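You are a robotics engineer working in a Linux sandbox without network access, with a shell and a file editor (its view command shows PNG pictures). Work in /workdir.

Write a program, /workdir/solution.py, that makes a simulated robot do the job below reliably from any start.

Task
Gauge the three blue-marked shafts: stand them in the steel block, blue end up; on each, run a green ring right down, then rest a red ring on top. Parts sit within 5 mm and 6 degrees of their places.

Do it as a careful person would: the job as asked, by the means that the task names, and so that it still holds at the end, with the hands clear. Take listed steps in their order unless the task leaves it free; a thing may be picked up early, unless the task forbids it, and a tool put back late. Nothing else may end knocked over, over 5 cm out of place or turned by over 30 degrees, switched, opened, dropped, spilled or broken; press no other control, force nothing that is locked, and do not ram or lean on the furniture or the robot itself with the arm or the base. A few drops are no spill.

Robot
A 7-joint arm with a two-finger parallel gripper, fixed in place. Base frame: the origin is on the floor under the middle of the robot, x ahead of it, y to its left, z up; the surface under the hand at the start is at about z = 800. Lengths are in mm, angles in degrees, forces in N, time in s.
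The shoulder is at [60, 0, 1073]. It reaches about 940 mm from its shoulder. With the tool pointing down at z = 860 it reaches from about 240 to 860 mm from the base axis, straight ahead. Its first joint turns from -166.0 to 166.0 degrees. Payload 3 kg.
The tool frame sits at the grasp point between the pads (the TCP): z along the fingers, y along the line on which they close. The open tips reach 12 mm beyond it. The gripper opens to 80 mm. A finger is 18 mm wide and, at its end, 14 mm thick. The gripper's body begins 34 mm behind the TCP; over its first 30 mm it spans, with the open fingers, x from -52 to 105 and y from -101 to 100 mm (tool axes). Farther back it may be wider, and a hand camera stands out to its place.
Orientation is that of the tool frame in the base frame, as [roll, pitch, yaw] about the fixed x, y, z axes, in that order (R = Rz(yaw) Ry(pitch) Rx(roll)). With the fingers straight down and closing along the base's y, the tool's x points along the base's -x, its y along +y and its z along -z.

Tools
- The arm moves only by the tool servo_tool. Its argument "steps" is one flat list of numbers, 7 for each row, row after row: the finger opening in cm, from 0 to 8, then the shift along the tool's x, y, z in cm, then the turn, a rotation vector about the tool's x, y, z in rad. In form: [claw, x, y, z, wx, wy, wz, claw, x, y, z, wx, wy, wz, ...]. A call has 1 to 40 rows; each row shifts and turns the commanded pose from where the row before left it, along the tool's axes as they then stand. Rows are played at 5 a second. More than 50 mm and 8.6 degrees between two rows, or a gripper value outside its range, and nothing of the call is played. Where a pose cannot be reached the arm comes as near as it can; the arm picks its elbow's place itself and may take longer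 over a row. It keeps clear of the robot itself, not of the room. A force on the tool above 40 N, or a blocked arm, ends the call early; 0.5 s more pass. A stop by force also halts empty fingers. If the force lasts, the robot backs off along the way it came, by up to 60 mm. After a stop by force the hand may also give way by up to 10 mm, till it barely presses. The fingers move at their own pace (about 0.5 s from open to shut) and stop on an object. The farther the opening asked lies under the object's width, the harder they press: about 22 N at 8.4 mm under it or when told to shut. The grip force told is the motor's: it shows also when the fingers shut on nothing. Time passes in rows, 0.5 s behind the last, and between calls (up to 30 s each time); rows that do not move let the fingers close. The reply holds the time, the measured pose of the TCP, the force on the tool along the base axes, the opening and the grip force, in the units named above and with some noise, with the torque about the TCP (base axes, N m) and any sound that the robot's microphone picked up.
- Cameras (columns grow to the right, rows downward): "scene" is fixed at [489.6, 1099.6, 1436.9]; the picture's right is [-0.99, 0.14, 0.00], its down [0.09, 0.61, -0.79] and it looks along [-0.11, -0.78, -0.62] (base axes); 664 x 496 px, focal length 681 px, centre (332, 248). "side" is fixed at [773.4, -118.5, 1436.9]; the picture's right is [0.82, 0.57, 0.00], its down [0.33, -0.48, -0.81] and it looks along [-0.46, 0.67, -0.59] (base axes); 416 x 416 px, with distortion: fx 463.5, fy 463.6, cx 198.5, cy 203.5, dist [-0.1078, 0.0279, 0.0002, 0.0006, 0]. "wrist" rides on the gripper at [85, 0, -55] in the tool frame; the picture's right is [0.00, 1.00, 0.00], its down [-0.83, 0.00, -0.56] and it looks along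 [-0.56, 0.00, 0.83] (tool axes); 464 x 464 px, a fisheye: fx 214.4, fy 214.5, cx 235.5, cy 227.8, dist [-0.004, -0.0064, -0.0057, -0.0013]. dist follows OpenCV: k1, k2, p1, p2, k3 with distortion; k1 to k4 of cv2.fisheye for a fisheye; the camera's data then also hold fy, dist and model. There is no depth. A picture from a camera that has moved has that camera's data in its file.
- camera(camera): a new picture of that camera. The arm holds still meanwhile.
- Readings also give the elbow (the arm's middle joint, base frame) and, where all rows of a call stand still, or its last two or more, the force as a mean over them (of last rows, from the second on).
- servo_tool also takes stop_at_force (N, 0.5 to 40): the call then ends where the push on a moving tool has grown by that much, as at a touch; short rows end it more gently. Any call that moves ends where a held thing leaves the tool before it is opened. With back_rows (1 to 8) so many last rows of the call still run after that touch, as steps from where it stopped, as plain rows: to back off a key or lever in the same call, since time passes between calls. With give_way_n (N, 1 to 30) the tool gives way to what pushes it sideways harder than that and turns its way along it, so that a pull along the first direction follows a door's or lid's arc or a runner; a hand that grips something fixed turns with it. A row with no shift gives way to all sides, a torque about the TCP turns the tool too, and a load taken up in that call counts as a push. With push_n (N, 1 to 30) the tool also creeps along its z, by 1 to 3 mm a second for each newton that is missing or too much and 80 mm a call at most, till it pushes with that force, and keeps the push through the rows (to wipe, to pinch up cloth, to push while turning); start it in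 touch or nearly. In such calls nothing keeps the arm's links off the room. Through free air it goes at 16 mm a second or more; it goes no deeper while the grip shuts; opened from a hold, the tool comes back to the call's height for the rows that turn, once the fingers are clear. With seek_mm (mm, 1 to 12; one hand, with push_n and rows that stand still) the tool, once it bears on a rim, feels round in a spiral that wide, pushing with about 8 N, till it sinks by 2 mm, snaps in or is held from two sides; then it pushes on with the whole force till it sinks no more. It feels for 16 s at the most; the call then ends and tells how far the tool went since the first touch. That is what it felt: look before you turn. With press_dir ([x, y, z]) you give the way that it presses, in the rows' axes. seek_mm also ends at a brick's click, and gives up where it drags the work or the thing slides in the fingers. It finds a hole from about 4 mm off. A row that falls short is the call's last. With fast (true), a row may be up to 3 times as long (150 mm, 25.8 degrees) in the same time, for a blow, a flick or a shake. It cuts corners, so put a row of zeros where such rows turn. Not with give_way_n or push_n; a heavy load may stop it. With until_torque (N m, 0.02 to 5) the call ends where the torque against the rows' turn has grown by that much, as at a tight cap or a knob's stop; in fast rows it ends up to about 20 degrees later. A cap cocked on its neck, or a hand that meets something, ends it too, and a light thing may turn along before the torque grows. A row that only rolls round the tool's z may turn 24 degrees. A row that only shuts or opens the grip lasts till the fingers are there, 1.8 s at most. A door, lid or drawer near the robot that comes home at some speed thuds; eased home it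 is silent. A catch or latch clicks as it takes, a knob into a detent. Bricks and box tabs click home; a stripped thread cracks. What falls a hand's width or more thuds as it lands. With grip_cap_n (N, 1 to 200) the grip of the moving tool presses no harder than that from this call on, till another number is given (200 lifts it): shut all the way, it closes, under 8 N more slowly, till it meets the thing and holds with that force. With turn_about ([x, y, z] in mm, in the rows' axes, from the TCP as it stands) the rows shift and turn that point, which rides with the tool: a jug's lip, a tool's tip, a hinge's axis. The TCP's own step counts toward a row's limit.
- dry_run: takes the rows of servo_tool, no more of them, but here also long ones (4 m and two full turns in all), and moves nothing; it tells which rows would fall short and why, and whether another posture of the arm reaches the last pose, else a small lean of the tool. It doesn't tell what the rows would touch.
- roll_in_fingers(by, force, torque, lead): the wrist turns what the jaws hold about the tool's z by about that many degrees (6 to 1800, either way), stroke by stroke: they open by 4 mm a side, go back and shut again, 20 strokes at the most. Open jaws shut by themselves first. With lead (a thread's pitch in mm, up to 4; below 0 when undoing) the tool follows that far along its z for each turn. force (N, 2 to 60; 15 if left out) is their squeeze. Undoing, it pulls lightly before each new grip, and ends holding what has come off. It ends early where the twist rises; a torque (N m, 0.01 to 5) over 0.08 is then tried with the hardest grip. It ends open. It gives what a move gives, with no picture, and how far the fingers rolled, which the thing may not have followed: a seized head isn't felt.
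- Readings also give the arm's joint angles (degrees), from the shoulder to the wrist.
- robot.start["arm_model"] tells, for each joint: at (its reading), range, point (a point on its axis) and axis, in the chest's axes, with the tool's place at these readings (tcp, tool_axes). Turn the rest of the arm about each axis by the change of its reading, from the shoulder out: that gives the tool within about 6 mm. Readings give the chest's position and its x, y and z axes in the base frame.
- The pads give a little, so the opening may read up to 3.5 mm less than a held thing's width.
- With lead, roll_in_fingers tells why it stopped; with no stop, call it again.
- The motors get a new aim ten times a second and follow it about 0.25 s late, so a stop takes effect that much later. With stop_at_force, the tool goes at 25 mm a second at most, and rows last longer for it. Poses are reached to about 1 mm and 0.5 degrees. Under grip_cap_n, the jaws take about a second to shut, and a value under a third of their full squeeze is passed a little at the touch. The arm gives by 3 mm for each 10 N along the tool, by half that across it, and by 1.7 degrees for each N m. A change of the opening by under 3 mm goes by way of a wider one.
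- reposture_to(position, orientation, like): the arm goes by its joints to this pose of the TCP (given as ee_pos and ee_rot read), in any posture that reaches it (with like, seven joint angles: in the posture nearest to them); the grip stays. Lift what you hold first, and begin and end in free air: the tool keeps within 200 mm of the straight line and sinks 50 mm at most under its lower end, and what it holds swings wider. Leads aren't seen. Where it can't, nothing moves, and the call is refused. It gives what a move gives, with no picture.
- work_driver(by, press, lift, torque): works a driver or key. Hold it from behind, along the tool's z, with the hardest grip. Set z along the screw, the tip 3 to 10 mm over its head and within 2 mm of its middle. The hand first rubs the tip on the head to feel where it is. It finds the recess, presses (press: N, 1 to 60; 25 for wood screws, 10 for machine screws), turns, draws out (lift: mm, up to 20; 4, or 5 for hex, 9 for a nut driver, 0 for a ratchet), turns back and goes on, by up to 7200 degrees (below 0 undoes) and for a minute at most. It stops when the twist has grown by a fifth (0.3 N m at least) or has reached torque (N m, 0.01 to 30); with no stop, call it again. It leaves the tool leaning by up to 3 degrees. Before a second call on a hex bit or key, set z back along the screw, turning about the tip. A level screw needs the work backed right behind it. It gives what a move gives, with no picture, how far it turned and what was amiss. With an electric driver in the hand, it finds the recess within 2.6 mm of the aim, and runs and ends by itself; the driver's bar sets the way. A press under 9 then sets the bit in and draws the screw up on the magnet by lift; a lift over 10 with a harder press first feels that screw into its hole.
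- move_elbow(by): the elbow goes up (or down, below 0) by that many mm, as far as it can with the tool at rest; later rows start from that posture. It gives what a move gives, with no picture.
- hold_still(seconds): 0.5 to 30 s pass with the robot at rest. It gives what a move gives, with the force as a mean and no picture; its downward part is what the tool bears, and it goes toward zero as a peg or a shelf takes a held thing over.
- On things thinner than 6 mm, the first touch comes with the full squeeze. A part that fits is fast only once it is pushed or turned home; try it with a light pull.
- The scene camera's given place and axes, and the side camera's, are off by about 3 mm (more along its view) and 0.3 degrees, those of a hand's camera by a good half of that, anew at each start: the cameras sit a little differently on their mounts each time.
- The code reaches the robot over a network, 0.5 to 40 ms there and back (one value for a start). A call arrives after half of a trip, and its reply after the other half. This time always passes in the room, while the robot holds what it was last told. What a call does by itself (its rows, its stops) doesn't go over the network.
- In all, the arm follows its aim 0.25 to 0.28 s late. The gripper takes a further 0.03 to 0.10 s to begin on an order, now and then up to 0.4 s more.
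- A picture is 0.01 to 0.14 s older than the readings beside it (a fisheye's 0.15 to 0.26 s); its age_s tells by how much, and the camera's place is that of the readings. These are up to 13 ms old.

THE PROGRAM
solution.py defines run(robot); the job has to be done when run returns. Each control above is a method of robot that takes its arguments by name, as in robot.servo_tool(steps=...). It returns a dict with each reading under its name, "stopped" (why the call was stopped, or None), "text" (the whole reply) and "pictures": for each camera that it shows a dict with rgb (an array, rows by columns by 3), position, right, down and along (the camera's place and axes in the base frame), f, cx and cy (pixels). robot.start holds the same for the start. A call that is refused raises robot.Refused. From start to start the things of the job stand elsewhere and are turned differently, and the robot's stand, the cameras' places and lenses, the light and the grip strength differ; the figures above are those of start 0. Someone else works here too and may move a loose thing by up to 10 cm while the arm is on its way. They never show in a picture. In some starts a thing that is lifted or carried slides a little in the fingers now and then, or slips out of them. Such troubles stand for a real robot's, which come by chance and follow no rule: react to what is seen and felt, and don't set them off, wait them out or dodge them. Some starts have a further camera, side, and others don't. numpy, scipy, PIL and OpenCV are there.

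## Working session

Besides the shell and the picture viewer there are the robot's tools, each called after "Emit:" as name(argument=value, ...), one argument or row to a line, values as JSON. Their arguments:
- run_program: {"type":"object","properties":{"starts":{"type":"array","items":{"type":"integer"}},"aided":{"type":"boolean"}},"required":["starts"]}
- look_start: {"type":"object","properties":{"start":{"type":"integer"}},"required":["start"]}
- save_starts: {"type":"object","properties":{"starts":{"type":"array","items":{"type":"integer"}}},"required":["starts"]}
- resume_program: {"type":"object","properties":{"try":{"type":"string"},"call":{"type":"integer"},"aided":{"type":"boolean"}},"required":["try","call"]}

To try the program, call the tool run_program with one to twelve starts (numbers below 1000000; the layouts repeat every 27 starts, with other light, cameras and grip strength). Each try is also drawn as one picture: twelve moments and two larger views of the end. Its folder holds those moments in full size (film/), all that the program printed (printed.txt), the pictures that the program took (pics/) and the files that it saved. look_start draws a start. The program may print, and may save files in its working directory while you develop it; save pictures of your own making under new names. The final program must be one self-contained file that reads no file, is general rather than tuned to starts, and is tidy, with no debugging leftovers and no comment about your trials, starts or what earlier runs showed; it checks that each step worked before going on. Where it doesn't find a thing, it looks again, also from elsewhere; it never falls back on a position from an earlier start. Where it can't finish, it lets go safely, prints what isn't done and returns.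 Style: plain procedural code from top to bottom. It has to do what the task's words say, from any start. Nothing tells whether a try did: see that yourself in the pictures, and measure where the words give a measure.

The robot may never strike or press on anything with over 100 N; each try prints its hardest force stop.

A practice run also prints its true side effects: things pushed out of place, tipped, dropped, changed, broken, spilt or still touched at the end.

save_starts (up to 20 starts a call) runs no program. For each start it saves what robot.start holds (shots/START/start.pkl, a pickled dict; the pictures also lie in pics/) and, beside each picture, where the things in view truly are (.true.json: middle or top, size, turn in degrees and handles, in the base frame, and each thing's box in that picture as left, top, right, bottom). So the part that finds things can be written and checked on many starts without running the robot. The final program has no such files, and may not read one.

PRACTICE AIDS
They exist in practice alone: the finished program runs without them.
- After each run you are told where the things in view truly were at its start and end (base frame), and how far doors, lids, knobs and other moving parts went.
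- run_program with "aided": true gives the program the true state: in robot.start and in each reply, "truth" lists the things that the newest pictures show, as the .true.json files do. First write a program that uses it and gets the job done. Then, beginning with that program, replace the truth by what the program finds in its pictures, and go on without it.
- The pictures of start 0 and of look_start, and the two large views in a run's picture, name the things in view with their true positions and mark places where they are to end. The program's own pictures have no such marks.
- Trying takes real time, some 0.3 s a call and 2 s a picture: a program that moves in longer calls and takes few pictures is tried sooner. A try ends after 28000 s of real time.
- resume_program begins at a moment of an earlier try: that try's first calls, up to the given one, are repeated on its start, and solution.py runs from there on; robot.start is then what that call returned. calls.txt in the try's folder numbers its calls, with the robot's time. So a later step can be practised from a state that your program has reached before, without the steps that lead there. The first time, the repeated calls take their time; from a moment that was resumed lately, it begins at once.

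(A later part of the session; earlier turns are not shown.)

Emit:
run_program(
  starts=[304012,148886,267161,808715,245803,255602,24748,30996,392216,402874,315064,316175],
)

```text
start 304012: the program ran to its end; ended at 497 s after 207 calls; force stops 0; side effects: none; picture: runs/039_start304012/film.png
truly, at the start (base frame, mm): blue-marked shaft middle [374.0, 391.0, 821.0], turned -38.0 degrees; blue-marked shaft middle [400.0, 421.0, 821.0], turned -38.0 degrees; blue-marked shaft middle [427.0, 451.0, 821.0], turned -38.0 degrees; green ring gauge middle [244.0, 548.0, 805.0], turned 132.0 degrees; green ring gauge middle [177.0, 567.0, 805.0], turned 90.0 degrees; green ring gauge middle [293.0, 640.0, 805.0], turned -40.0 degrees; red ring gauge middle [596.0, 302.0, 805.0], turned 76.0 degrees; red ring gauge middle [654.0, 360.0, 805.0], turned 152.0 degrees; red ring gauge middle [511.0, 275.0, 805.0], turned 23.0 degrees
truly, at the end (base frame, mm): blue-marked shaft middle [519.0, 468.0, 933.0], turned 43.0 degrees; blue-marked shaft middle [479.0, 508.0, 933.0], turned 41.0 degrees; blue-marked shaft middle [440.0, 548.0, 933.0], turned 45.0 degrees; green ring gauge middle [480.0, 508.0, 843.0], turned 120.0 degrees; green ring gauge middle [440.0, 548.0, 843.0], turned 25.0 degrees; green ring gauge middle [519.0, 469.0, 843.0], turned -25.0 degrees; red ring gauge middle [479.0, 508.0, 1050.0], turned 93.0 degrees; red ring gauge middle [440.0, 548.0, 1051.0], turned 149.0 degrees; red ring gauge middle [519.0, 469.0, 1050.0], turned 58.0 degrees; long shaft rest middle [401.0, 422.0, 811.0], turned -38.0 degrees; gauge block middle [479.0, 508.0, 819.0], turned -45.0 degrees; reject crate middle [537.0, 693.0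, 837.0], turned -45.0 degrees; idle roller middle [729.0, 433.0, 850.0], turned to 0.0 degrees (shut 0.0, open 360.0); power key of the roller stand middle [708.0, 412.0, 821.0], slid to -0.0 (shut 0.0, open 2.0); notched comb middle [249.0, 706.0, 811.0], turned -45.0 degrees; driven roller middle [748.0, 452.0, 850.0], turned to 0.0 degrees (shut 0.0, open 360.0)
truly, parts that move: idle roller turns from 0 (shut) to 360 (open) degrees: 0 at the start, 0 to 0 on the way, 0 at the end; power key of the roller stand slides from 0 (shut) to 2 (open) mm: -0 at the start, -0 to -0 on the way, -0 at the end; right bench drawer slides from 0 (shut) to 340 (open) mm: 0 at the start, 0 to 0 on the way, 0 at the end; driven roller turns from 0 (shut) to 360 (open) degrees: 0 at the start, 0 to 0 on the way, 0 at the end

start 148886: the program ran to its end; ended at 632 s after 259 calls; force stops 0; side effects: none; picture: runs/039_start148886/film.png
truly, at the start (base frame, mm): blue-marked shaft middle [473.0, 326.0, 821.0], turned -46.0 degrees; blue-marked shaft middle [503.0, 353.0, 821.0], turned -46.0 degrees; blue-marked shaft middle [533.0, 379.0, 821.0], turned -46.0 degrees; green ring gauge middle [416.0, 561.0, 805.0], turned -8.0 degrees; green ring gauge middle [481.0, 590.0, 805.0], turned 47.0 degrees; green ring gauge middle [460.0, 524.0, 805.0], turned -47.0 degrees; red ring gauge middle [723.0, 192.0, 805.0], turned 10.0 degrees; red ring gauge middle [642.0, 259.0, 805.0], turned -33.0 degrees; red ring gauge middle [732.0, 398.0, 805.0], turned 160.0 degrees; stiff lot tag middle [201.0, 640.0, 834.0], turned -45.0 degrees; tag stand middle [201.0, 640.0, 810.0], turned -45.0 degrees; notched comb middle [321.0, 697.0, 811.0],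 turned -45.0 degrees; notched comb middle [260.0, 758.0, 811.0], turned -45.0 degrees; notched comb middle [294.0, 731.0, 811.0], turned -45.0 degrees; notched comb middle [355.0, 670.0, 811.0], turned -45.0 degrees; grey tote middle [170.0, 849.0, 826.0], turned -45.0 degrees
truly, at the end (base frame, mm): blue-marked shaft middle [625.0, 433.0, 933.0], turned 29.0 degrees; blue-marked shaft middle [585.0, 472.0, 933.0], turned -131.0 degrees; blue-marked shaft middle [546.0, 512.0, 933.0], turned -31.0 degrees; green ring gauge middle [546.0, 512.0, 843.0], turned -57.0 degrees; green ring gauge middle [585.0, 472.0, 843.0], turned 81.0 degrees; green ring gauge middle [625.0, 433.0, 843.0], turned 35.0 degrees; red ring gauge middle [586.0, 473.0, 1050.0], turned 41.0 degrees; red ring gauge middle [625.0, 433.0, 1050.0], turned 9.0 degrees; red ring gauge middle [546.0, 512.0, 1051.0], turned 153.0 degrees; long shaft rest middle [503.0, 353.0, 811.0], turned -46.0 degrees; gauge block middle [585.0, 473.0, 819.0], turned -45.0 degrees; reject crate middle [643.0, 658.0, 837.0], turned -45.0 degrees; idle roller middle [835.0, 397.0, 850.0], turned to 0.0 degrees (shut 0.0, open 360.0); power key of the roller stand middle [814.0, 377.0, 821.0], slid to -0.0 (shut 0.0, open 2.0); notched comb middle [355.0, 670.0, 811.0], turned -45.0 degrees; driven roller middle [854.0, 416.0, 850.0], turned to 0.0 degrees (shut 0.0, open 360.0)
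truly, parts that move: idle roller turns from 0 (shut) to 360 (open) degrees: 0 at the start, 0 to 0 on the way, 0 at the end; power key of the roller stand slides from 0 (shut) to 2 (open) mm: -0 at the start, -0 to -0 on the way, -0 at the end; right bench drawer slides from 0 (shut) to 340 (open) mm: 0 at the start, 0 to 0 on the way, 0 at the end; driven roller turns from 0 (shut) to 360 (open) degrees: 0 at the start, 0 to 0 on the way, 0 at the end

start 267161: the program ran to its end; ended at 606 s after 247 calls; force stops 0; side effects: none; picture: runs/039_start267161/film.png
truly, at the start (base frame, mm): blue-marked shaft middle [393.0, 355.0, 821.0], turned -41.0 degrees; blue-marked shaft middle [421.0, 384.0, 821.0], turned -41.0 degrees; blue-marked shaft middle [449.0, 413.0, 821.0], turned -41.0 degrees; green ring gauge middle [289.0, 526.0, 805.0], turned 41.0 degrees; green ring gauge middle [358.0, 483.0, 805.0], turned 132.0 degrees; green ring gauge middle [365.0, 611.0, 805.0], turned -57.0 degrees; red ring gauge middle [618.0, 340.0, 805.0], turned -5.0 degrees; red ring gauge middle [641.0, 231.0, 805.0], turned 168.0 degrees; red ring gauge middle [666.0, 302.0, 805.0], turned -149.0 degrees; long shaft rest middle [421.0, 384.0, 811.0], turned -41.0 degrees; gauge block middle [515.0, 472.0, 819.0], turned -45.0 degrees; power key of the roller stand middle [744.0, 376.0, 821.0], slid to -0.0 (shut 0.0, open 2.0); idle roller middle [765.0, 397.0, 850.0], turned to 0.0 degrees (shut 0.0, open 360.0)
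truly, at the end (base frame, mm): blue-marked shaft middle [554.0, 433.0, 933.0], turned -70.0 degrees; blue-marked shaft middle [515.0, 473.0, 933.0], turned 65.0 degrees; blue-marked shaft middle [475.0, 512.0, 933.0], turned -134.0 degrees; green ring gauge middle [515.0, 473.0, 843.0], turned 30.0 degrees; green ring gauge middle [475.0, 512.0, 843.0], turned 176.0 degrees; green ring gauge middle [555.0, 432.0, 843.0], turned 5.0 degrees; red ring gauge middle [515.0, 473.0, 1050.0], turned 27.0 degrees; red ring gauge middle [475.0, 512.0, 1051.0], turned 174.0 degrees; red ring gauge middle [555.0, 433.0, 1051.0], turned -105.0 degrees; long shaft rest middle [420.0, 383.0, 811.0], turned -41.0 degrees; gauge block middle [515.0, 472.0, 819.0], turned -45.0 degrees; reject crate middle [573.0, 658.0, 837.0], turned -45.0 degrees; idle roller middle [765.0, 397.0, 850.0], turned to 0.0 degrees (shut 0.0, open 360.0); power key of the roller stand middle [744.0, 376.0, 821.0], slid to -0.0 (shut 0.0, open 2.0); notched comb middle [284.0, 670.0, 811.0], turned -45.0 degrees; driven roller middle [784.0, 416.0, 850.0], turned to 0.0 degrees (shut 0.0, open 360.0)
truly, parts that move: power key of the roller stand slides from 0 (shut) to 2 (open) mm: -0 at the start, -0 to -0 on the way, -0 at the end; idle roller turns from 0 (shut) to 360 (open) degrees: 0 at the start, 0 to 0 on the way, 0 at the end; driven roller turns from 0 (shut) to 360 (open) degrees: 0 at the start, 0 to 0 on the way, 0 at the end; right bench drawer slides from 0 (shut) to 340 (open) mm: 0 at the start, 0 to 0 on the way, 0 at the end

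start 808715: the program ran to its end; ended at 551 s after 224 calls; force stops 0; side effects: none; picture: runs/039_start808715/film.png
truly, at the start (base frame, mm): blue-marked shaft middle [432.0, 225.0, 821.0], turned -42.0 degrees; blue-marked shaft middle [460.0, 254.0, 821.0], turned -42.0 degrees; blue-marked shaft middle [488.0, 282.0, 821.0], turned -42.0 degrees; green ring gauge middle [341.0, 416.0, 805.0], turned 94.0 degrees; green ring gauge middle [346.0, 507.0, 805.0], turned 153.0 degrees; green ring gauge middle [446.0, 506.0, 805.0], turned 75.0 degrees; red ring gauge middle [675.0, 188.0, 805.0], turned 34.0 degrees; red ring gauge middle [761.0, 146.0, 805.0], turned -150.0 degrees; red ring gauge middle [606.0, 95.0, 805.0], turned 112.0 degrees; long shaft rest middle [460.0, 254.0, 811.0], turned -42.0 degrees; gauge block middle [550.0, 366.0, 819.0], turned -45.0 degrees
truly, at the end (base frame, mm): blue-marked shaft middle [590.0, 327.0, 933.0], turned 91.0 degrees; blue-marked shaft middle [550.0, 366.0, 933.0], turned 46.0 degrees; blue-marked shaft middle [511.0, 406.0, 933.0], turned 66.0 degrees; green ring gauge middle [590.0, 327.0, 843.0], turned 125.0 degrees; green ring gauge middle [511.0, 406.0, 843.0], turned 85.0 degrees; green ring gauge middle [550.0, 367.0, 843.0], turned 90.0 degrees; red ring gauge middle [590.0, 327.0, 1050.0], turned 82.0 degrees; red ring gauge middle [510.0, 406.0, 1050.0], turned -129.0 degrees; red ring gauge middle [550.0, 366.0, 1050.0], turned 148.0 degrees; long shaft rest middle [460.0, 254.0, 811.0], turned -42.0 degrees; gauge block middle [550.0, 366.0, 819.0], turned -45.0 degrees; reject crate middle [608.0, 552.0, 837.0], turned -45.0 degrees; idle roller middle [800.0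, 291.0, 850.0], turned to 0.0 degrees (shut 0.0, open 360.0); power key of the roller stand middle [779.0, 270.0, 821.0], slid to -0.0 (shut 0.0, open 2.0); notched comb middle [320.0, 564.0, 811.0], turned -45.0 degrees; driven roller middle [819.0, 310.0, 850.0], turned to 0.0 degrees (shut 0.0, open 360.0)
truly, parts that move: idle roller turns from 0 (shut) to 360 (open) degrees: 0 at the start, 0 to 0 on the way, 0 at the end; power key of the roller stand slides from 0 (shut) to 2 (open) mm: -0 at the start, -0 to -0 on the way, -0 at the end; right bench drawer slides from 0 (shut) to 340 (open) mm: 0 at the start, 0 to 0 on the way, 0 at the end; driven roller turns from 0 (shut) to 360 (open) degrees: 0 at the start, 0 to 0 on the way, 0 at the end

start 245803: the program ran to its end; ended at 533 s after 224 calls; force stops 0; side effects: none; picture: runs/039_start245803/film.png
truly, at the start (base frame, mm): blue-marked shaft middle [359.0, 543.0, 821.0], turned -52.0 degrees; blue-marked shaft middle [392.0, 566.0, 821.0], turned -52.0 degrees; blue-marked shaft middle [424.0, 589.0, 821.0], turned -52.0 degrees; green ring gauge middle [213.0, 664.0, 805.0], turned -24.0 degrees; green ring gauge middle [287.0, 726.0, 805.0], turned 175.0 degrees; green ring gauge middle [355.0, 807.0, 805.0], turned 74.0 degrees; red ring gauge middle [523.0, 447.0, 805.0], turned 22.0 degrees; red ring gauge middle [608.0, 489.0, 805.0], turned 83.0 degrees; red ring gauge middle [538.0, 366.0, 805.0], turned -1.0 degrees; long shaft rest middle [392.0, 566.0, 811.0], turned -52.0 degrees
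truly, at the end (base frame, mm): blue-marked shaft middle [554.0, 574.0, 933.0], turned 177.0 degrees; blue-marked shaft middle [515.0, 614.0, 933.0], turned -26.0 degrees; blue-marked shaft middle [475.0, 654.0, 933.0], turned 45.0 degrees; green ring gauge middle [475.0, 654.0, 843.0], turned -93.0 degrees; green ring gauge middle [515.0, 614.0, 843.0], turned 150.0 degrees; green ring gauge middle [554.0, 574.0, 843.0], turned 95.0 degrees; red ring gauge middle [554.0, 574.0, 1050.0], turned 45.0 degrees; red ring gauge middle [514.0, 614.0, 1050.0], turned 90.0 degrees; red ring gauge middle [475.0, 654.0, 1050.0], turned -18.0 degrees; long shaft rest middle [392.0, 566.0, 811.0], turned -52.0 degrees; gauge block middle [515.0, 614.0, 819.0], turned -45.0 degrees; reject crate middle [573.0, 799.0, 837.0], turned -45.0 degrees; idle roller middle [765.0, 538.0, 850.0], turned to 0.0 degrees (shut 0.0, open 360.0); power key of the roller stand middle [744.0, 518.0, 821.0], slid to -0.0 (shut 0.0, open 2.0); notched comb middle [284.0, 812.0, 811.0], turned -45.0 degrees; driven roller middle [784.0, 558.0, 850.0], turned to 0.0 degrees (shut 0.0, open 360.0)
truly, parts that move: power key of the roller stand slides from 0 (shut) to 2 (open) mm: -0 at the start, -0 to -0 on the way, -0 at the end; idle roller turns from 0 (shut) to 360 (open) degrees: 0 at the start, 0 to 0 on the way, 0 at the end; right bench drawer slides from 0 (shut) to 340 (open) mm: 0 at the start, 0 to 0 on the way, 0 at the end; driven roller turns from 0 (shut) to 360 (open) degrees: 0 at the start, 0 to 0 on the way, 0 at the end; digital scale tare button slides from 0 (shut) to 2 (open) mm: -0 at the start, -0 to -0 on the way, -0 at the end

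start 255602: the program ran to its end; ended at 605 s after 253 calls; force stops 0; side effects: none; picture: runs/039_start255602/film.png
truly, at the start (base frame, mm): blue-marked shaft middle [489.0, 402.0, 821.0], turned -36.0 degrees; blue-marked shaft middle [514.0, 434.0, 821.0], turned -36.0 degrees; blue-marked shaft middle [540.0, 465.0, 821.0], turned -36.0 degrees; green ring gauge middle [531.0, 640.0, 805.0], turned -59.0 degrees; green ring gauge middle [374.0, 556.0, 805.0], turned 166.0 degrees; green ring gauge middle [435.0, 693.0, 805.0], turned 47.0 degrees; red ring gauge middle [811.0, 310.0, 805.0], turned 62.0 degrees; red ring gauge middle [714.0, 368.0, 805.0], turned 53.0 degrees; red ring gauge middle [682.0, 223.0, 805.0], turned 65.0 degrees; long shaft rest middle [514.0, 434.0, 811.0], turned -36.0 degrees
truly, at the end (base frame, mm): blue-marked shaft middle [660.0, 469.0, 933.0], turned 118.0 degrees; blue-marked shaft middle [621.0, 508.0, 933.0], turned -147.0 degrees; blue-marked shaft middle [581.0, 547.0, 933.0], turned -15.0 degrees; green ring gauge middle [660.0, 469.0, 843.0], turned 5.0 degrees; green ring gauge middle [620.0, 508.0, 843.0], turned 150.0 degrees; green ring gauge middle [581.0, 547.0, 843.0], turned -35.0 degrees; red ring gauge middle [621.0, 508.0, 1051.0], turned 90.0 degrees; red ring gauge middle [660.0, 469.0, 1050.0], turned 88.0 degrees; red ring gauge middle [581.0, 548.0, 1050.0], turned 72.0 degrees; long shaft rest middle [515.0, 434.0, 811.0], turned -36.0 degrees; gauge block middle [621.0, 508.0, 819.0], turned -45.0 degrees; reject crate middle [679.0, 693.0, 837.0], turned -45.0 degrees; idle roller middle [871.0, 433.0, 850.0], turned to 0.0 degrees (shut 0.0, open 360.0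); power key of the roller stand middle [850.0, 412.0, 821.0], slid to -0.0 (shut 0.0, open 2.0); notched comb middle [390.0, 706.0, 811.0], turned -45.0 degrees; driven roller middle [890.0, 452.0, 850.0], turned to 0.0 degrees (shut 0.0, open 360.0)
truly, parts that move: idle roller turns from 0 (shut) to 360 (open) degrees: 0 at the start, 0 to 0 on the way, 0 at the end; power key of the roller stand slides from 0 (shut) to 2 (open) mm: -0 at the start, -0 to -0 on the way, -0 at the end; right bench drawer slides from 0 (shut) to 340 (open) mm: 0 at the start, 0 to 0 on the way, 0 at the end; driven roller turns from 0 (shut) to 360 (open) degrees: 0 at the start, 0 to 0 on the way, 0 at the end; digital scale tare button slides from 0 (shut) to 2 (open) mm: -0 at the start, -0 to -0 on the way, -0 at the end

start 24748: the program ran to its end; ended at 527 s after 217 calls; force stops 0; side effects: none; picture: runs/039_start24748/film.png
truly, at the start (base frame, mm): blue-marked shaft middle [501.0, 390.0, 821.0], turned -45.0 degrees; blue-marked shaft middle [530.0, 417.0, 821.0], turned -45.0 degrees; blue-marked shaft middle [560.0, 444.0, 821.0], turned -45.0 degrees; green ring gauge middle [427.0, 661.0, 805.0], turned -176.0 degrees; green ring gauge middle [433.0, 573.0, 805.0], turned -155.0 degrees; green ring gauge middle [329.0, 583.0, 805.0], turned -97.0 degrees; red ring gauge middle [651.0, 235.0, 805.0], turned -136.0 degrees; red ring gauge middle [822.0, 348.0, 805.0], turned -61.0 degrees; red ring gauge middle [755.0, 338.0, 805.0], turned -53.0 degrees; top tool cabinet drawer middle [431.0, -360.0, 841.0], slid to 0.0 (shut 0.0, open 375.0)
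truly, at the end (base frame, mm): blue-marked shaft middle [661.0, 468.0, 933.0], turned 61.0 degrees; blue-marked shaft middle [621.0, 508.0, 933.0], turned -133.0 degrees; blue-marked shaft middle [581.0, 547.0, 933.0], turned -164.0 degrees; green ring gauge middle [621.0, 507.0, 843.0], turned 150.0 degrees; green ring gauge middle [661.0, 468.0, 843.0], turned -119.0 degrees; green ring gauge middle [581.0, 547.0, 843.0], turned -155.0 degrees; red ring gauge middle [621.0, 508.0, 1050.0], turned -111.0 degrees; red ring gauge middle [660.0, 468.0, 1050.0], turned -25.0 degrees; red ring gauge middle [581.0, 547.0, 1051.0], turned -50.0 degrees; long shaft rest middle [531.0, 417.0, 811.0], turned -45.0 degrees; gauge block middle [621.0, 508.0, 819.0], turned -45.0 degrees; reject crate middle [679.0, 693.0, 837.0], turned -45.0 degrees; idle roller middle [871.0, 432.0, 850.0], turned to 0.0 degrees (shut 0.0, open 360.0); power key of the roller stand middle [850.0, 412.0, 821.0], slid to -0.0 (shut 0.0, open 2.0); notched comb middle [390.0, 706.0, 811.0], turned -45.0 degrees; driven roller middle [890.0, 451.0, 850.0], turned to 0.0 degrees (shut 0.0, open 360.0)
truly, parts that move: top tool cabinet drawer slides from 0 (shut) to 375 (open) mm: 0 at the start, 0 to 0 on the way, 0 at the end; idle roller turns from 0 (shut) to 360 (open) degrees: 0 at the start, 0 to 0 on the way, 0 at the end; power key of the roller stand slides from 0 (shut) to 2 (open) mm: -0 at the start, -0 to -0 on the way, -0 at the end; driven roller turns from 0 (shut) to 360 (open) degrees: 0 at the start, 0 to 0 on the way, 0 at the end; right bench drawer slides from 0 (shut) to 340 (open) mm: 0 at the start, 0 to 0 on the way, 0 at the end

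start 30996: the program ran to its end; ended at 610 s after 245 calls; force stops 0; side effects: none; picture: runs/039_start30996/film.png
truly, at the start (base frame, mm): blue-marked shaft middle [418.0, 423.0, 821.0], turned -44.0 degrees; blue-marked shaft middle [447.0, 450.0, 821.0], turned -44.0 degrees; blue-marked shaft middle [476.0, 478.0, 821.0], turned -44.0 degrees; green ring gauge middle [332.0, 653.0, 805.0], turned -57.0 degrees; green ring gauge middle [284.0, 602.0, 805.0], turned 149.0 degrees; green ring gauge middle [219.0, 552.0, 805.0], turned 151.0 degrees; red ring gauge middle [580.0, 396.0, 805.0], turned -116.0 degrees; red ring gauge middle [392.0, 564.0, 805.0], turned -89.0 degrees; red ring gauge middle [670.0, 440.0, 805.0], turned 130.0 degrees; long shaft rest middle [447.0, 450.0, 811.0], turned -44.0 degrees; gauge block middle [515.0, 543.0, 819.0], turned -45.0 degrees; stiff lot tag middle [131.0, 711.0, 834.0], turned -45.0 degrees; notched comb middle [284.0, 741.0, 811.0], turned -45.0 degrees; tag stand middle [131.0, 711.0, 810.0], turned -45.0 degrees; notched comb middle [250.0, 768.0, 811.0], turned -45.0 degrees
truly, at the end (base frame, mm): blue-marked shaft middle [554.0, 504.0, 933.0], turned 59.0 degrees; blue-marked shaft middle [514.0, 543.0, 933.0], turned -127.0 degrees; blue-marked shaft middle [475.0, 583.0, 933.0], turned -59.0 degrees; green ring gauge middle [554.0, 504.0, 843.0], turned -55.0 degrees; green ring gauge middle [515.0, 543.0, 843.0], turned 120.0 degrees; green ring gauge middle [475.0, 583.0, 843.0], turned 85.0 degrees; red ring gauge middle [514.0, 544.0, 1050.0], turned -71.0 degrees; red ring gauge middle [554.0, 504.0, 1051.0], turned -9.0 degrees; red ring gauge middle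 [474.0, 583.0, 1050.0], turned 112.0 degrees; long shaft rest middle [448.0, 451.0, 811.0], turned -44.0 degrees; gauge block middle [515.0, 543.0, 819.0], turned -45.0 degrees; reject crate middle [572.0, 729.0, 837.0], turned -45.0 degrees; idle roller middle [765.0, 468.0, 850.0], turned to 0.0 degrees (shut 0.0, open 360.0); power key of the roller stand middle [744.0, 447.0, 821.0], slid to -0.0 (shut 0.0, open 2.0); notched comb middle [284.0, 741.0, 811.0], turned -45.0 degrees; driven roller middle [784.0, 487.0, 850.0], turned to 0.0 degrees (shut 0.0, open 360.0)
truly, parts that move: idle roller turns from 0 (shut) to 360 (open) degrees: 0 at the start, 0 to 0 on the way, 0 at the end; power key of the roller stand slides from 0 (shut) to 2 (open) mm: -0 at the start, -0 to -0 on the way, -0 at the end; right bench drawer slides from 0 (shut) to 340 (open) mm: 0 at the start, 0 to 0 on the way, 0 at the end; driven roller turns from 0 (shut) to 360 (open) degrees: 0 at the start, 0 to 0 on the way, 0 at the end; digital scale tare button slides from 0 (shut) to 2 (open) mm: -0 at the start, -0 to -0 on the way, -0 at the end

start 392216: the program ran to its end; ended at 544 s after 222 calls; force stops 0; side effects: none; picture: runs/039_start392216/film.png
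truly, at the start (base frame, mm): blue-marked shaft middle [465.0, 426.0, 821.0], turned -45.0 degrees; blue-marked shaft middle [495.0, 453.0, 821.0], turned -45.0 degrees; blue-marked shaft middle [524.0, 480.0, 821.0], turned -45.0 degrees; green ring gauge middle [676.0, 435.0, 805.0], turned -65.0 degrees; green ring gauge middle [415.0, 667.0, 805.0], turned -33.0 degrees; green ring gauge middle [497.0, 691.0, 805.0], turned -52.0 degrees; red ring gauge middle [719.0, 378.0, 805.0], turned -35.0 degrees; red ring gauge middle [684.0, 273.0, 805.0], turned -27.0 degrees; red ring gauge middle [638.0, 363.0, 805.0], turned 129.0 degrees; long shaft rest middle [495.0, 453.0, 811.0], turned -45.0 degrees; gauge block middle [585.0, 543.0, 819.0], turned -45.0 degrees
truly, at the end (base frame, mm): blue-marked shaft middle [625.0, 504.0, 933.0], turned 136.0 degrees; blue-marked shaft middle [585.0, 543.0, 933.0], turned -130.0 degrees; blue-marked shaft middle [546.0, 583.0, 933.0], turned -126.0 degrees; green ring gauge middle [625.0, 504.0, 843.0], turned -55.0 degrees; green ring gauge middle [585.0, 543.0, 843.0], turned -60.0 degrees; green ring gauge middle [545.0, 583.0, 843.0], turned -95.0 degrees; red ring gauge middle [585.0, 544.0, 1050.0], turned -21.0 degrees; red ring gauge middle [546.0, 583.0, 1050.0], turned -22.0 degrees; red ring gauge middle [625.0, 503.0, 1050.0], turned 164.0 degrees; long shaft rest middle [495.0, 453.0, 811.0], turned -45.0 degrees; gauge block middle [585.0, 543.0, 819.0], turned -45.0 degrees; reject crate middle [643.0, 729.0, 837.0], turned -45.0 degrees; idle roller middle [835.0, 468.0, 850.0], turned to 0.0 degrees (shut 0.0, open 360.0); power key of the roller stand middle [814.0, 447.0, 821.0], slid to -0.0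 (shut 0.0, open 2.0); notched comb middle [355.0, 741.0, 811.0], turned -45.0 degrees; driven roller middle [854.0, 487.0, 850.0], turned to 0.0 degrees (shut 0.0, open 360.0)
truly, parts that move: idle roller turns from 0 (shut) to 360 (open) degrees: 0 at the start, 0 to 0 on the way, 0 at the end; power key of the roller stand slides from 0 (shut) to 2 (open) mm: -0 at the start, -0 to -0 on the way, -0 at the end; right bench drawer slides from 0 (shut) to 340 (open) mm: 0 at the start, 0 to 0 on the way, 0 at the end; driven roller turns from 0 (shut) to 360 (open) degrees: 0 at the start, 0 to 0 on the way, 0 at the end

start 402874: the program ran to its end; ended at 629 s after 250 calls; force stops 0; side effects: none; picture: runs/039_start402874/film.png
truly, at the start (base frame, mm): blue-marked shaft middle [404.0, 246.0, 821.0], turned -45.0 degrees; blue-marked shaft middle [434.0, 273.0, 821.0], turned -45.0 degrees; blue-marked shaft middle [464.0, 299.0, 821.0], turned -45.0 degrees; green ring gauge middle [351.0, 430.0, 805.0], turned 116.0 degrees; green ring gauge middle [301.0, 498.0, 805.0], turned -39.0 degrees; green ring gauge middle [221.0, 521.0, 805.0], turned 9.0 degrees; red ring gauge middle [627.0, 133.0, 805.0], turned -133.0 degrees; red ring gauge middle [574.0, 320.0, 805.0], turned 33.0 degrees; red ring gauge middle [616.0, 362.0, 805.0], turned -20.0 degrees; long shaft rest middle [434.0, 273.0, 811.0], turned -45.0 degrees; gauge block middle [479.0, 437.0, 819.0], turned -45.0 degrees; power key of the roller stand middle [708.0, 341.0, 821.0], slid to -0.0 (shut 0.0, open 2.0); idle roller middle [729.0, 362.0, 850.0], turned to 0.0 degrees (shut 0.0, open 360.0); driven roller middle [748.0, 381.0, 850.0], turned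 to 0.0 degrees (shut 0.0, open 360.0)
truly, at the end (base frame, mm): blue-marked shaft middle [519.0, 398.0, 933.0], turned 24.0 degrees; blue-marked shaft middle [479.0, 437.0, 933.0], turned -141.0 degrees; blue-marked shaft middle [439.0, 477.0, 933.0], turned -142.0 degrees; green ring gauge middle [519.0, 398.0, 843.0], turned 154.0 degrees; green ring gauge middle [479.0, 437.0, 843.0], turned -60.0 degrees; green ring gauge middle [439.0, 477.0, 843.0], turned -35.0 degrees; red ring gauge middle [440.0, 477.0, 1050.0], turned -93.0 degrees; red ring gauge middle [479.0, 438.0, 1050.0], turned 58.0 degrees; red ring gauge middle [518.0, 398.0, 1050.0], turned -16.0 degrees; gauge block middle [479.0, 437.0, 819.0], turned -45.0 degrees; long shaft rest middle [434.0, 273.0, 811.0], turned -45.0 degrees; reject crate middle [537.0, 622.0, 837.0], turned -45.0 degrees; idle roller middle [729.0, 362.0, 850.0], turned to 0.0 degrees (shut 0.0, open 360.0); power key of the roller stand middle [708.0, 341.0, 821.0], slid to -0.0 (shut 0.0, open 2.0); notched comb middle [249.0, 635.0, 811.0], turned -45.0 degrees; driven roller middle [748.0, 381.0, 850.0], turned to 0.0 degrees (shut 0.0, open 360.0)
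truly, parts that move: power key of the roller stand slides from 0 (shut) to 2 (open) mm: -0 at the start, -0 to -0 on the way, -0 at the end; idle roller turns from 0 (shut) to 360 (open) degrees: 0 at the start, 0 to 0 on the way, 0 at the end; driven roller turns from 0 (shut) to 360 (open) degrees: 0 at the start, 0 to 0 on the way, 0 at the end; right bench drawer slides from 0 (shut) to 340 (open) mm: 0 at the start, 0 to 0 on the way, 0 at the end; digital scale tare button slides from 0 (shut) to 2 (open) mm: -0 at the start, -0 to -0 on the way, -0 at the end

start 315064: the program ran to its end; ended at 543 s after 220 calls; force stops 0; side effects: none; picture: runs/039_start315064/film.png
truly, at the start (base frame, mm): blue-marked shaft middle [395.0, 496.0, 821.0], turned -45.0 degrees; blue-marked shaft middle [424.0, 523.0, 821.0], turned -45.0 degrees; blue-marked shaft middle [454.0, 550.0, 821.0], turned -45.0 degrees; green ring gauge middle [410.0, 703.0, 805.0], turned 85.0 degrees; green ring gauge middle [554.0, 398.0, 805.0], turned -11.0 degrees; green ring gauge middle [193.0, 703.0, 805.0], turned -14.0 degrees; red ring gauge middle [664.0, 322.0, 805.0], turned 66.0 degrees; red ring gauge middle [617.0, 441.0, 805.0], turned 80.0 degrees; red ring gauge middle [641.0, 516.0, 805.0], turned -108.0 degrees
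truly, at the end (base frame, mm): blue-marked shaft middle [554.0, 574.0, 933.0], turned -134.0 degrees; blue-marked shaft middle [515.0, 614.0, 933.0], turned -147.0 degrees; blue-marked shaft middle [475.0, 653.0, 933.0], turned 177.0 degrees; green ring gauge middle [554.0, 574.0, 843.0], turned 155.0 degrees; green ring gauge middle [515.0, 614.0, 843.0], turned 0.0 degrees; green ring gauge middle [475.0, 653.0, 843.0], turned -74.0 degrees; red ring gauge middle [515.0, 614.0, 1050.0], turned 110.0 degrees; red ring gauge middle [554.0, 575.0, 1050.0], turned 109.0 degrees; red ring gauge middle [475.0, 654.0, 1050.0], turned -120.0 degrees; long shaft rest middle [423.0, 522.0, 811.0], turned -45.0 degrees; gauge block middle [515.0, 614.0, 819.0], turned -45.0 degrees; reject crate middle [573.0, 799.0, 837.0], turned -45.0 degrees; idle roller middle [765.0, 538.0, 850.0], turned to 0.0 degrees (shut 0.0, open 360.0); power key of the roller stand middle [744.0, 518.0, 821.0], slid to -0.0 (shut 0.0, open 2.0); notched comb middle [284.0, 812.0, 811.0], turned -45.0 degrees; driven roller middle [784.0, 558.0, 850.0], turned to 0.0 degrees (shut 0.0, open 360.0)
truly, parts that move: power key of the roller stand slides from 0 (shut) to 2 (open) mm: -0 at the start, -0 to -0 on the way, -0 at the end; idle roller turns from 0 (shut) to 360 (open) degrees: 0 at the start, 0 to 0 on the way, 0 at the end; right bench drawer slides from 0 (shut) to 340 (open) mm: 0 at the start, 0 to 0 on the way, 0 at the end; driven roller turns from 0 (shut) to 360 (open) degrees: 0 at the start, 0 to 0 on the way, 0 at the end; digital scale tare button slides from 0 (shut) to 2 (open) mm: -0 at the start, -0 to -0 on the way, -0 at the end

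start 316175: the program ran to its end; ended at 584 s after 234 calls; force stops 0; side effects: none; picture: runs/039_start316175/film.png
truly, at the start (base frame, mm): blue-marked shaft middle [477.0, 330.0, 821.0], turned -45.0 degrees; blue-marked shaft middle [507.0, 357.0, 821.0], turned -45.0 degrees; blue-marked shaft middle [537.0, 384.0, 821.0], turned -45.0 degrees; green ring gauge middle [426.0, 512.0, 805.0], turned -168.0 degrees; green ring gauge middle [727.0, 259.0, 805.0], turned 13.0 degrees; green ring gauge middle [484.0, 593.0, 805.0], turned -149.0 degrees; red ring gauge middle [652.0, 231.0, 805.0], turned -113.0 degrees; red ring gauge middle [728.0, 165.0, 805.0], turned 108.0 degrees; red ring gauge middle [743.0, 332.0, 805.0], turned -87.0 degrees; long shaft rest middle [507.0, 357.0, 811.0], turned -45.0 degrees
truly, at the end (base frame, mm): blue-marked shaft middle [660.0, 398.0, 933.0], turned 117.0 degrees; blue-marked shaft middle [621.0, 437.0, 933.0], turned 33.0 degrees; blue-marked shaft middle [581.0, 477.0, 933.0], turned 35.0 degrees; green ring gauge middle [582.0, 477.0, 843.0], turned 145.0 degrees; green ring gauge middle [621.0, 437.0, 843.0], turned 30.0 degrees; green ring gauge middle [660.0, 398.0, 843.0], turned -115.0 degrees; red ring gauge middle [661.0, 398.0, 1050.0], turned -69.0 degrees; red ring gauge middle [622.0, 437.0, 1050.0], turned 141.0 degrees; red ring gauge middle [581.0, 477.0, 1050.0], turned -104.0 degrees; long shaft rest middle [506.0, 356.0, 811.0], turned -45.0 degrees; gauge block middle [621.0, 437.0, 819.0], turned -45.0 degrees; reject crate middle [679.0, 622.0, 837.0], turned -45.0 degrees; idle roller middle [871.0, 362.0, 850.0], turned to 0.0 degrees (shut 0.0,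 open 360.0); power key of the roller stand middle [850.0, 341.0, 821.0], slid to -0.0 (shut 0.0, open 2.0); notched comb middle [390.0, 635.0, 811.0], turned -45.0 degrees; driven roller middle [890.0, 381.0, 850.0], turned to 0.0 degrees (shut 0.0, open 360.0)
truly, parts that move: idle roller turns from 0 (shut) to 360 (open) degrees: 0 at the start, 0 to 0 on the way, 0 at the end; power key of the roller stand slides from 0 (shut) to 2 (open) mm: -0 at the start, -0 to -0 on the way, -0 at the end; driven roller turns from 0 (shut) to 360 (open) degrees: 0 at the start, 0 to 0 on the way, 0 at the end; right bench drawer slides from 0 (shut) to 340 (open) mm: 0 at the start, 0 to 0 on the way, 0 at the end
```

```bash
cd /workdir; for d in runs/039*; do echo "$d: $(cat $d/printed.txt | head -5)"; done; ls runs/039_start304012 runs/039_start304012/film | head -40; cat > dev/ends.py <<'E'
import sys,glob,cv2,numpy as np
ims=[]
for d in sorted(r for a in sys.argv[1:] for r in glob.glob('/workdir/runs/'+a)):
    f=sorted(glob.glob(d+'/pics/*wrist*.png'))[-1]
    im=cv2.imread(f)[150:400,120:350]; im=cv2.resize(im,None,fx=1.5,fy=1.5,interpolation=cv2.INTER_CUBIC)
    cv2.putText(im,d.split('start')[1],(4,16),0,0.55,(0,255,255),2); ims.append(im)
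while len(ims)%4: ims.append(ims[0]*0)
cv2.imwrite('/workdir/v/z.png',np.vstack([np.hstack(ims[i:i+4]) for i in range(0,len(ims),4)]))
E
python3 dev/ends.py '039*'
```

```text
runs/039_start148886: 
runs/039_start245803: 
runs/039_start24748: 
runs/039_start255602: 
runs/039_start267161: 
runs/039_start304012: 
runs/039_start30996: 
runs/039_start315064: 
runs/039_start316175: 
runs/039_start392216: 
runs/039_start402874: 
runs/039_start808715: 
runs/039_start304012:
calls.txt
film
film.png
pics
printed.txt
solution.py

runs/039_start304012/film:
00_0s.png
01_28s.png
02_57s.png
03_77s.png
04_107s.png
05_140s.png
06_180s.png
07_232s.png
08_291s.png
09_347s.png
10_432s.png
11_497s.png
```

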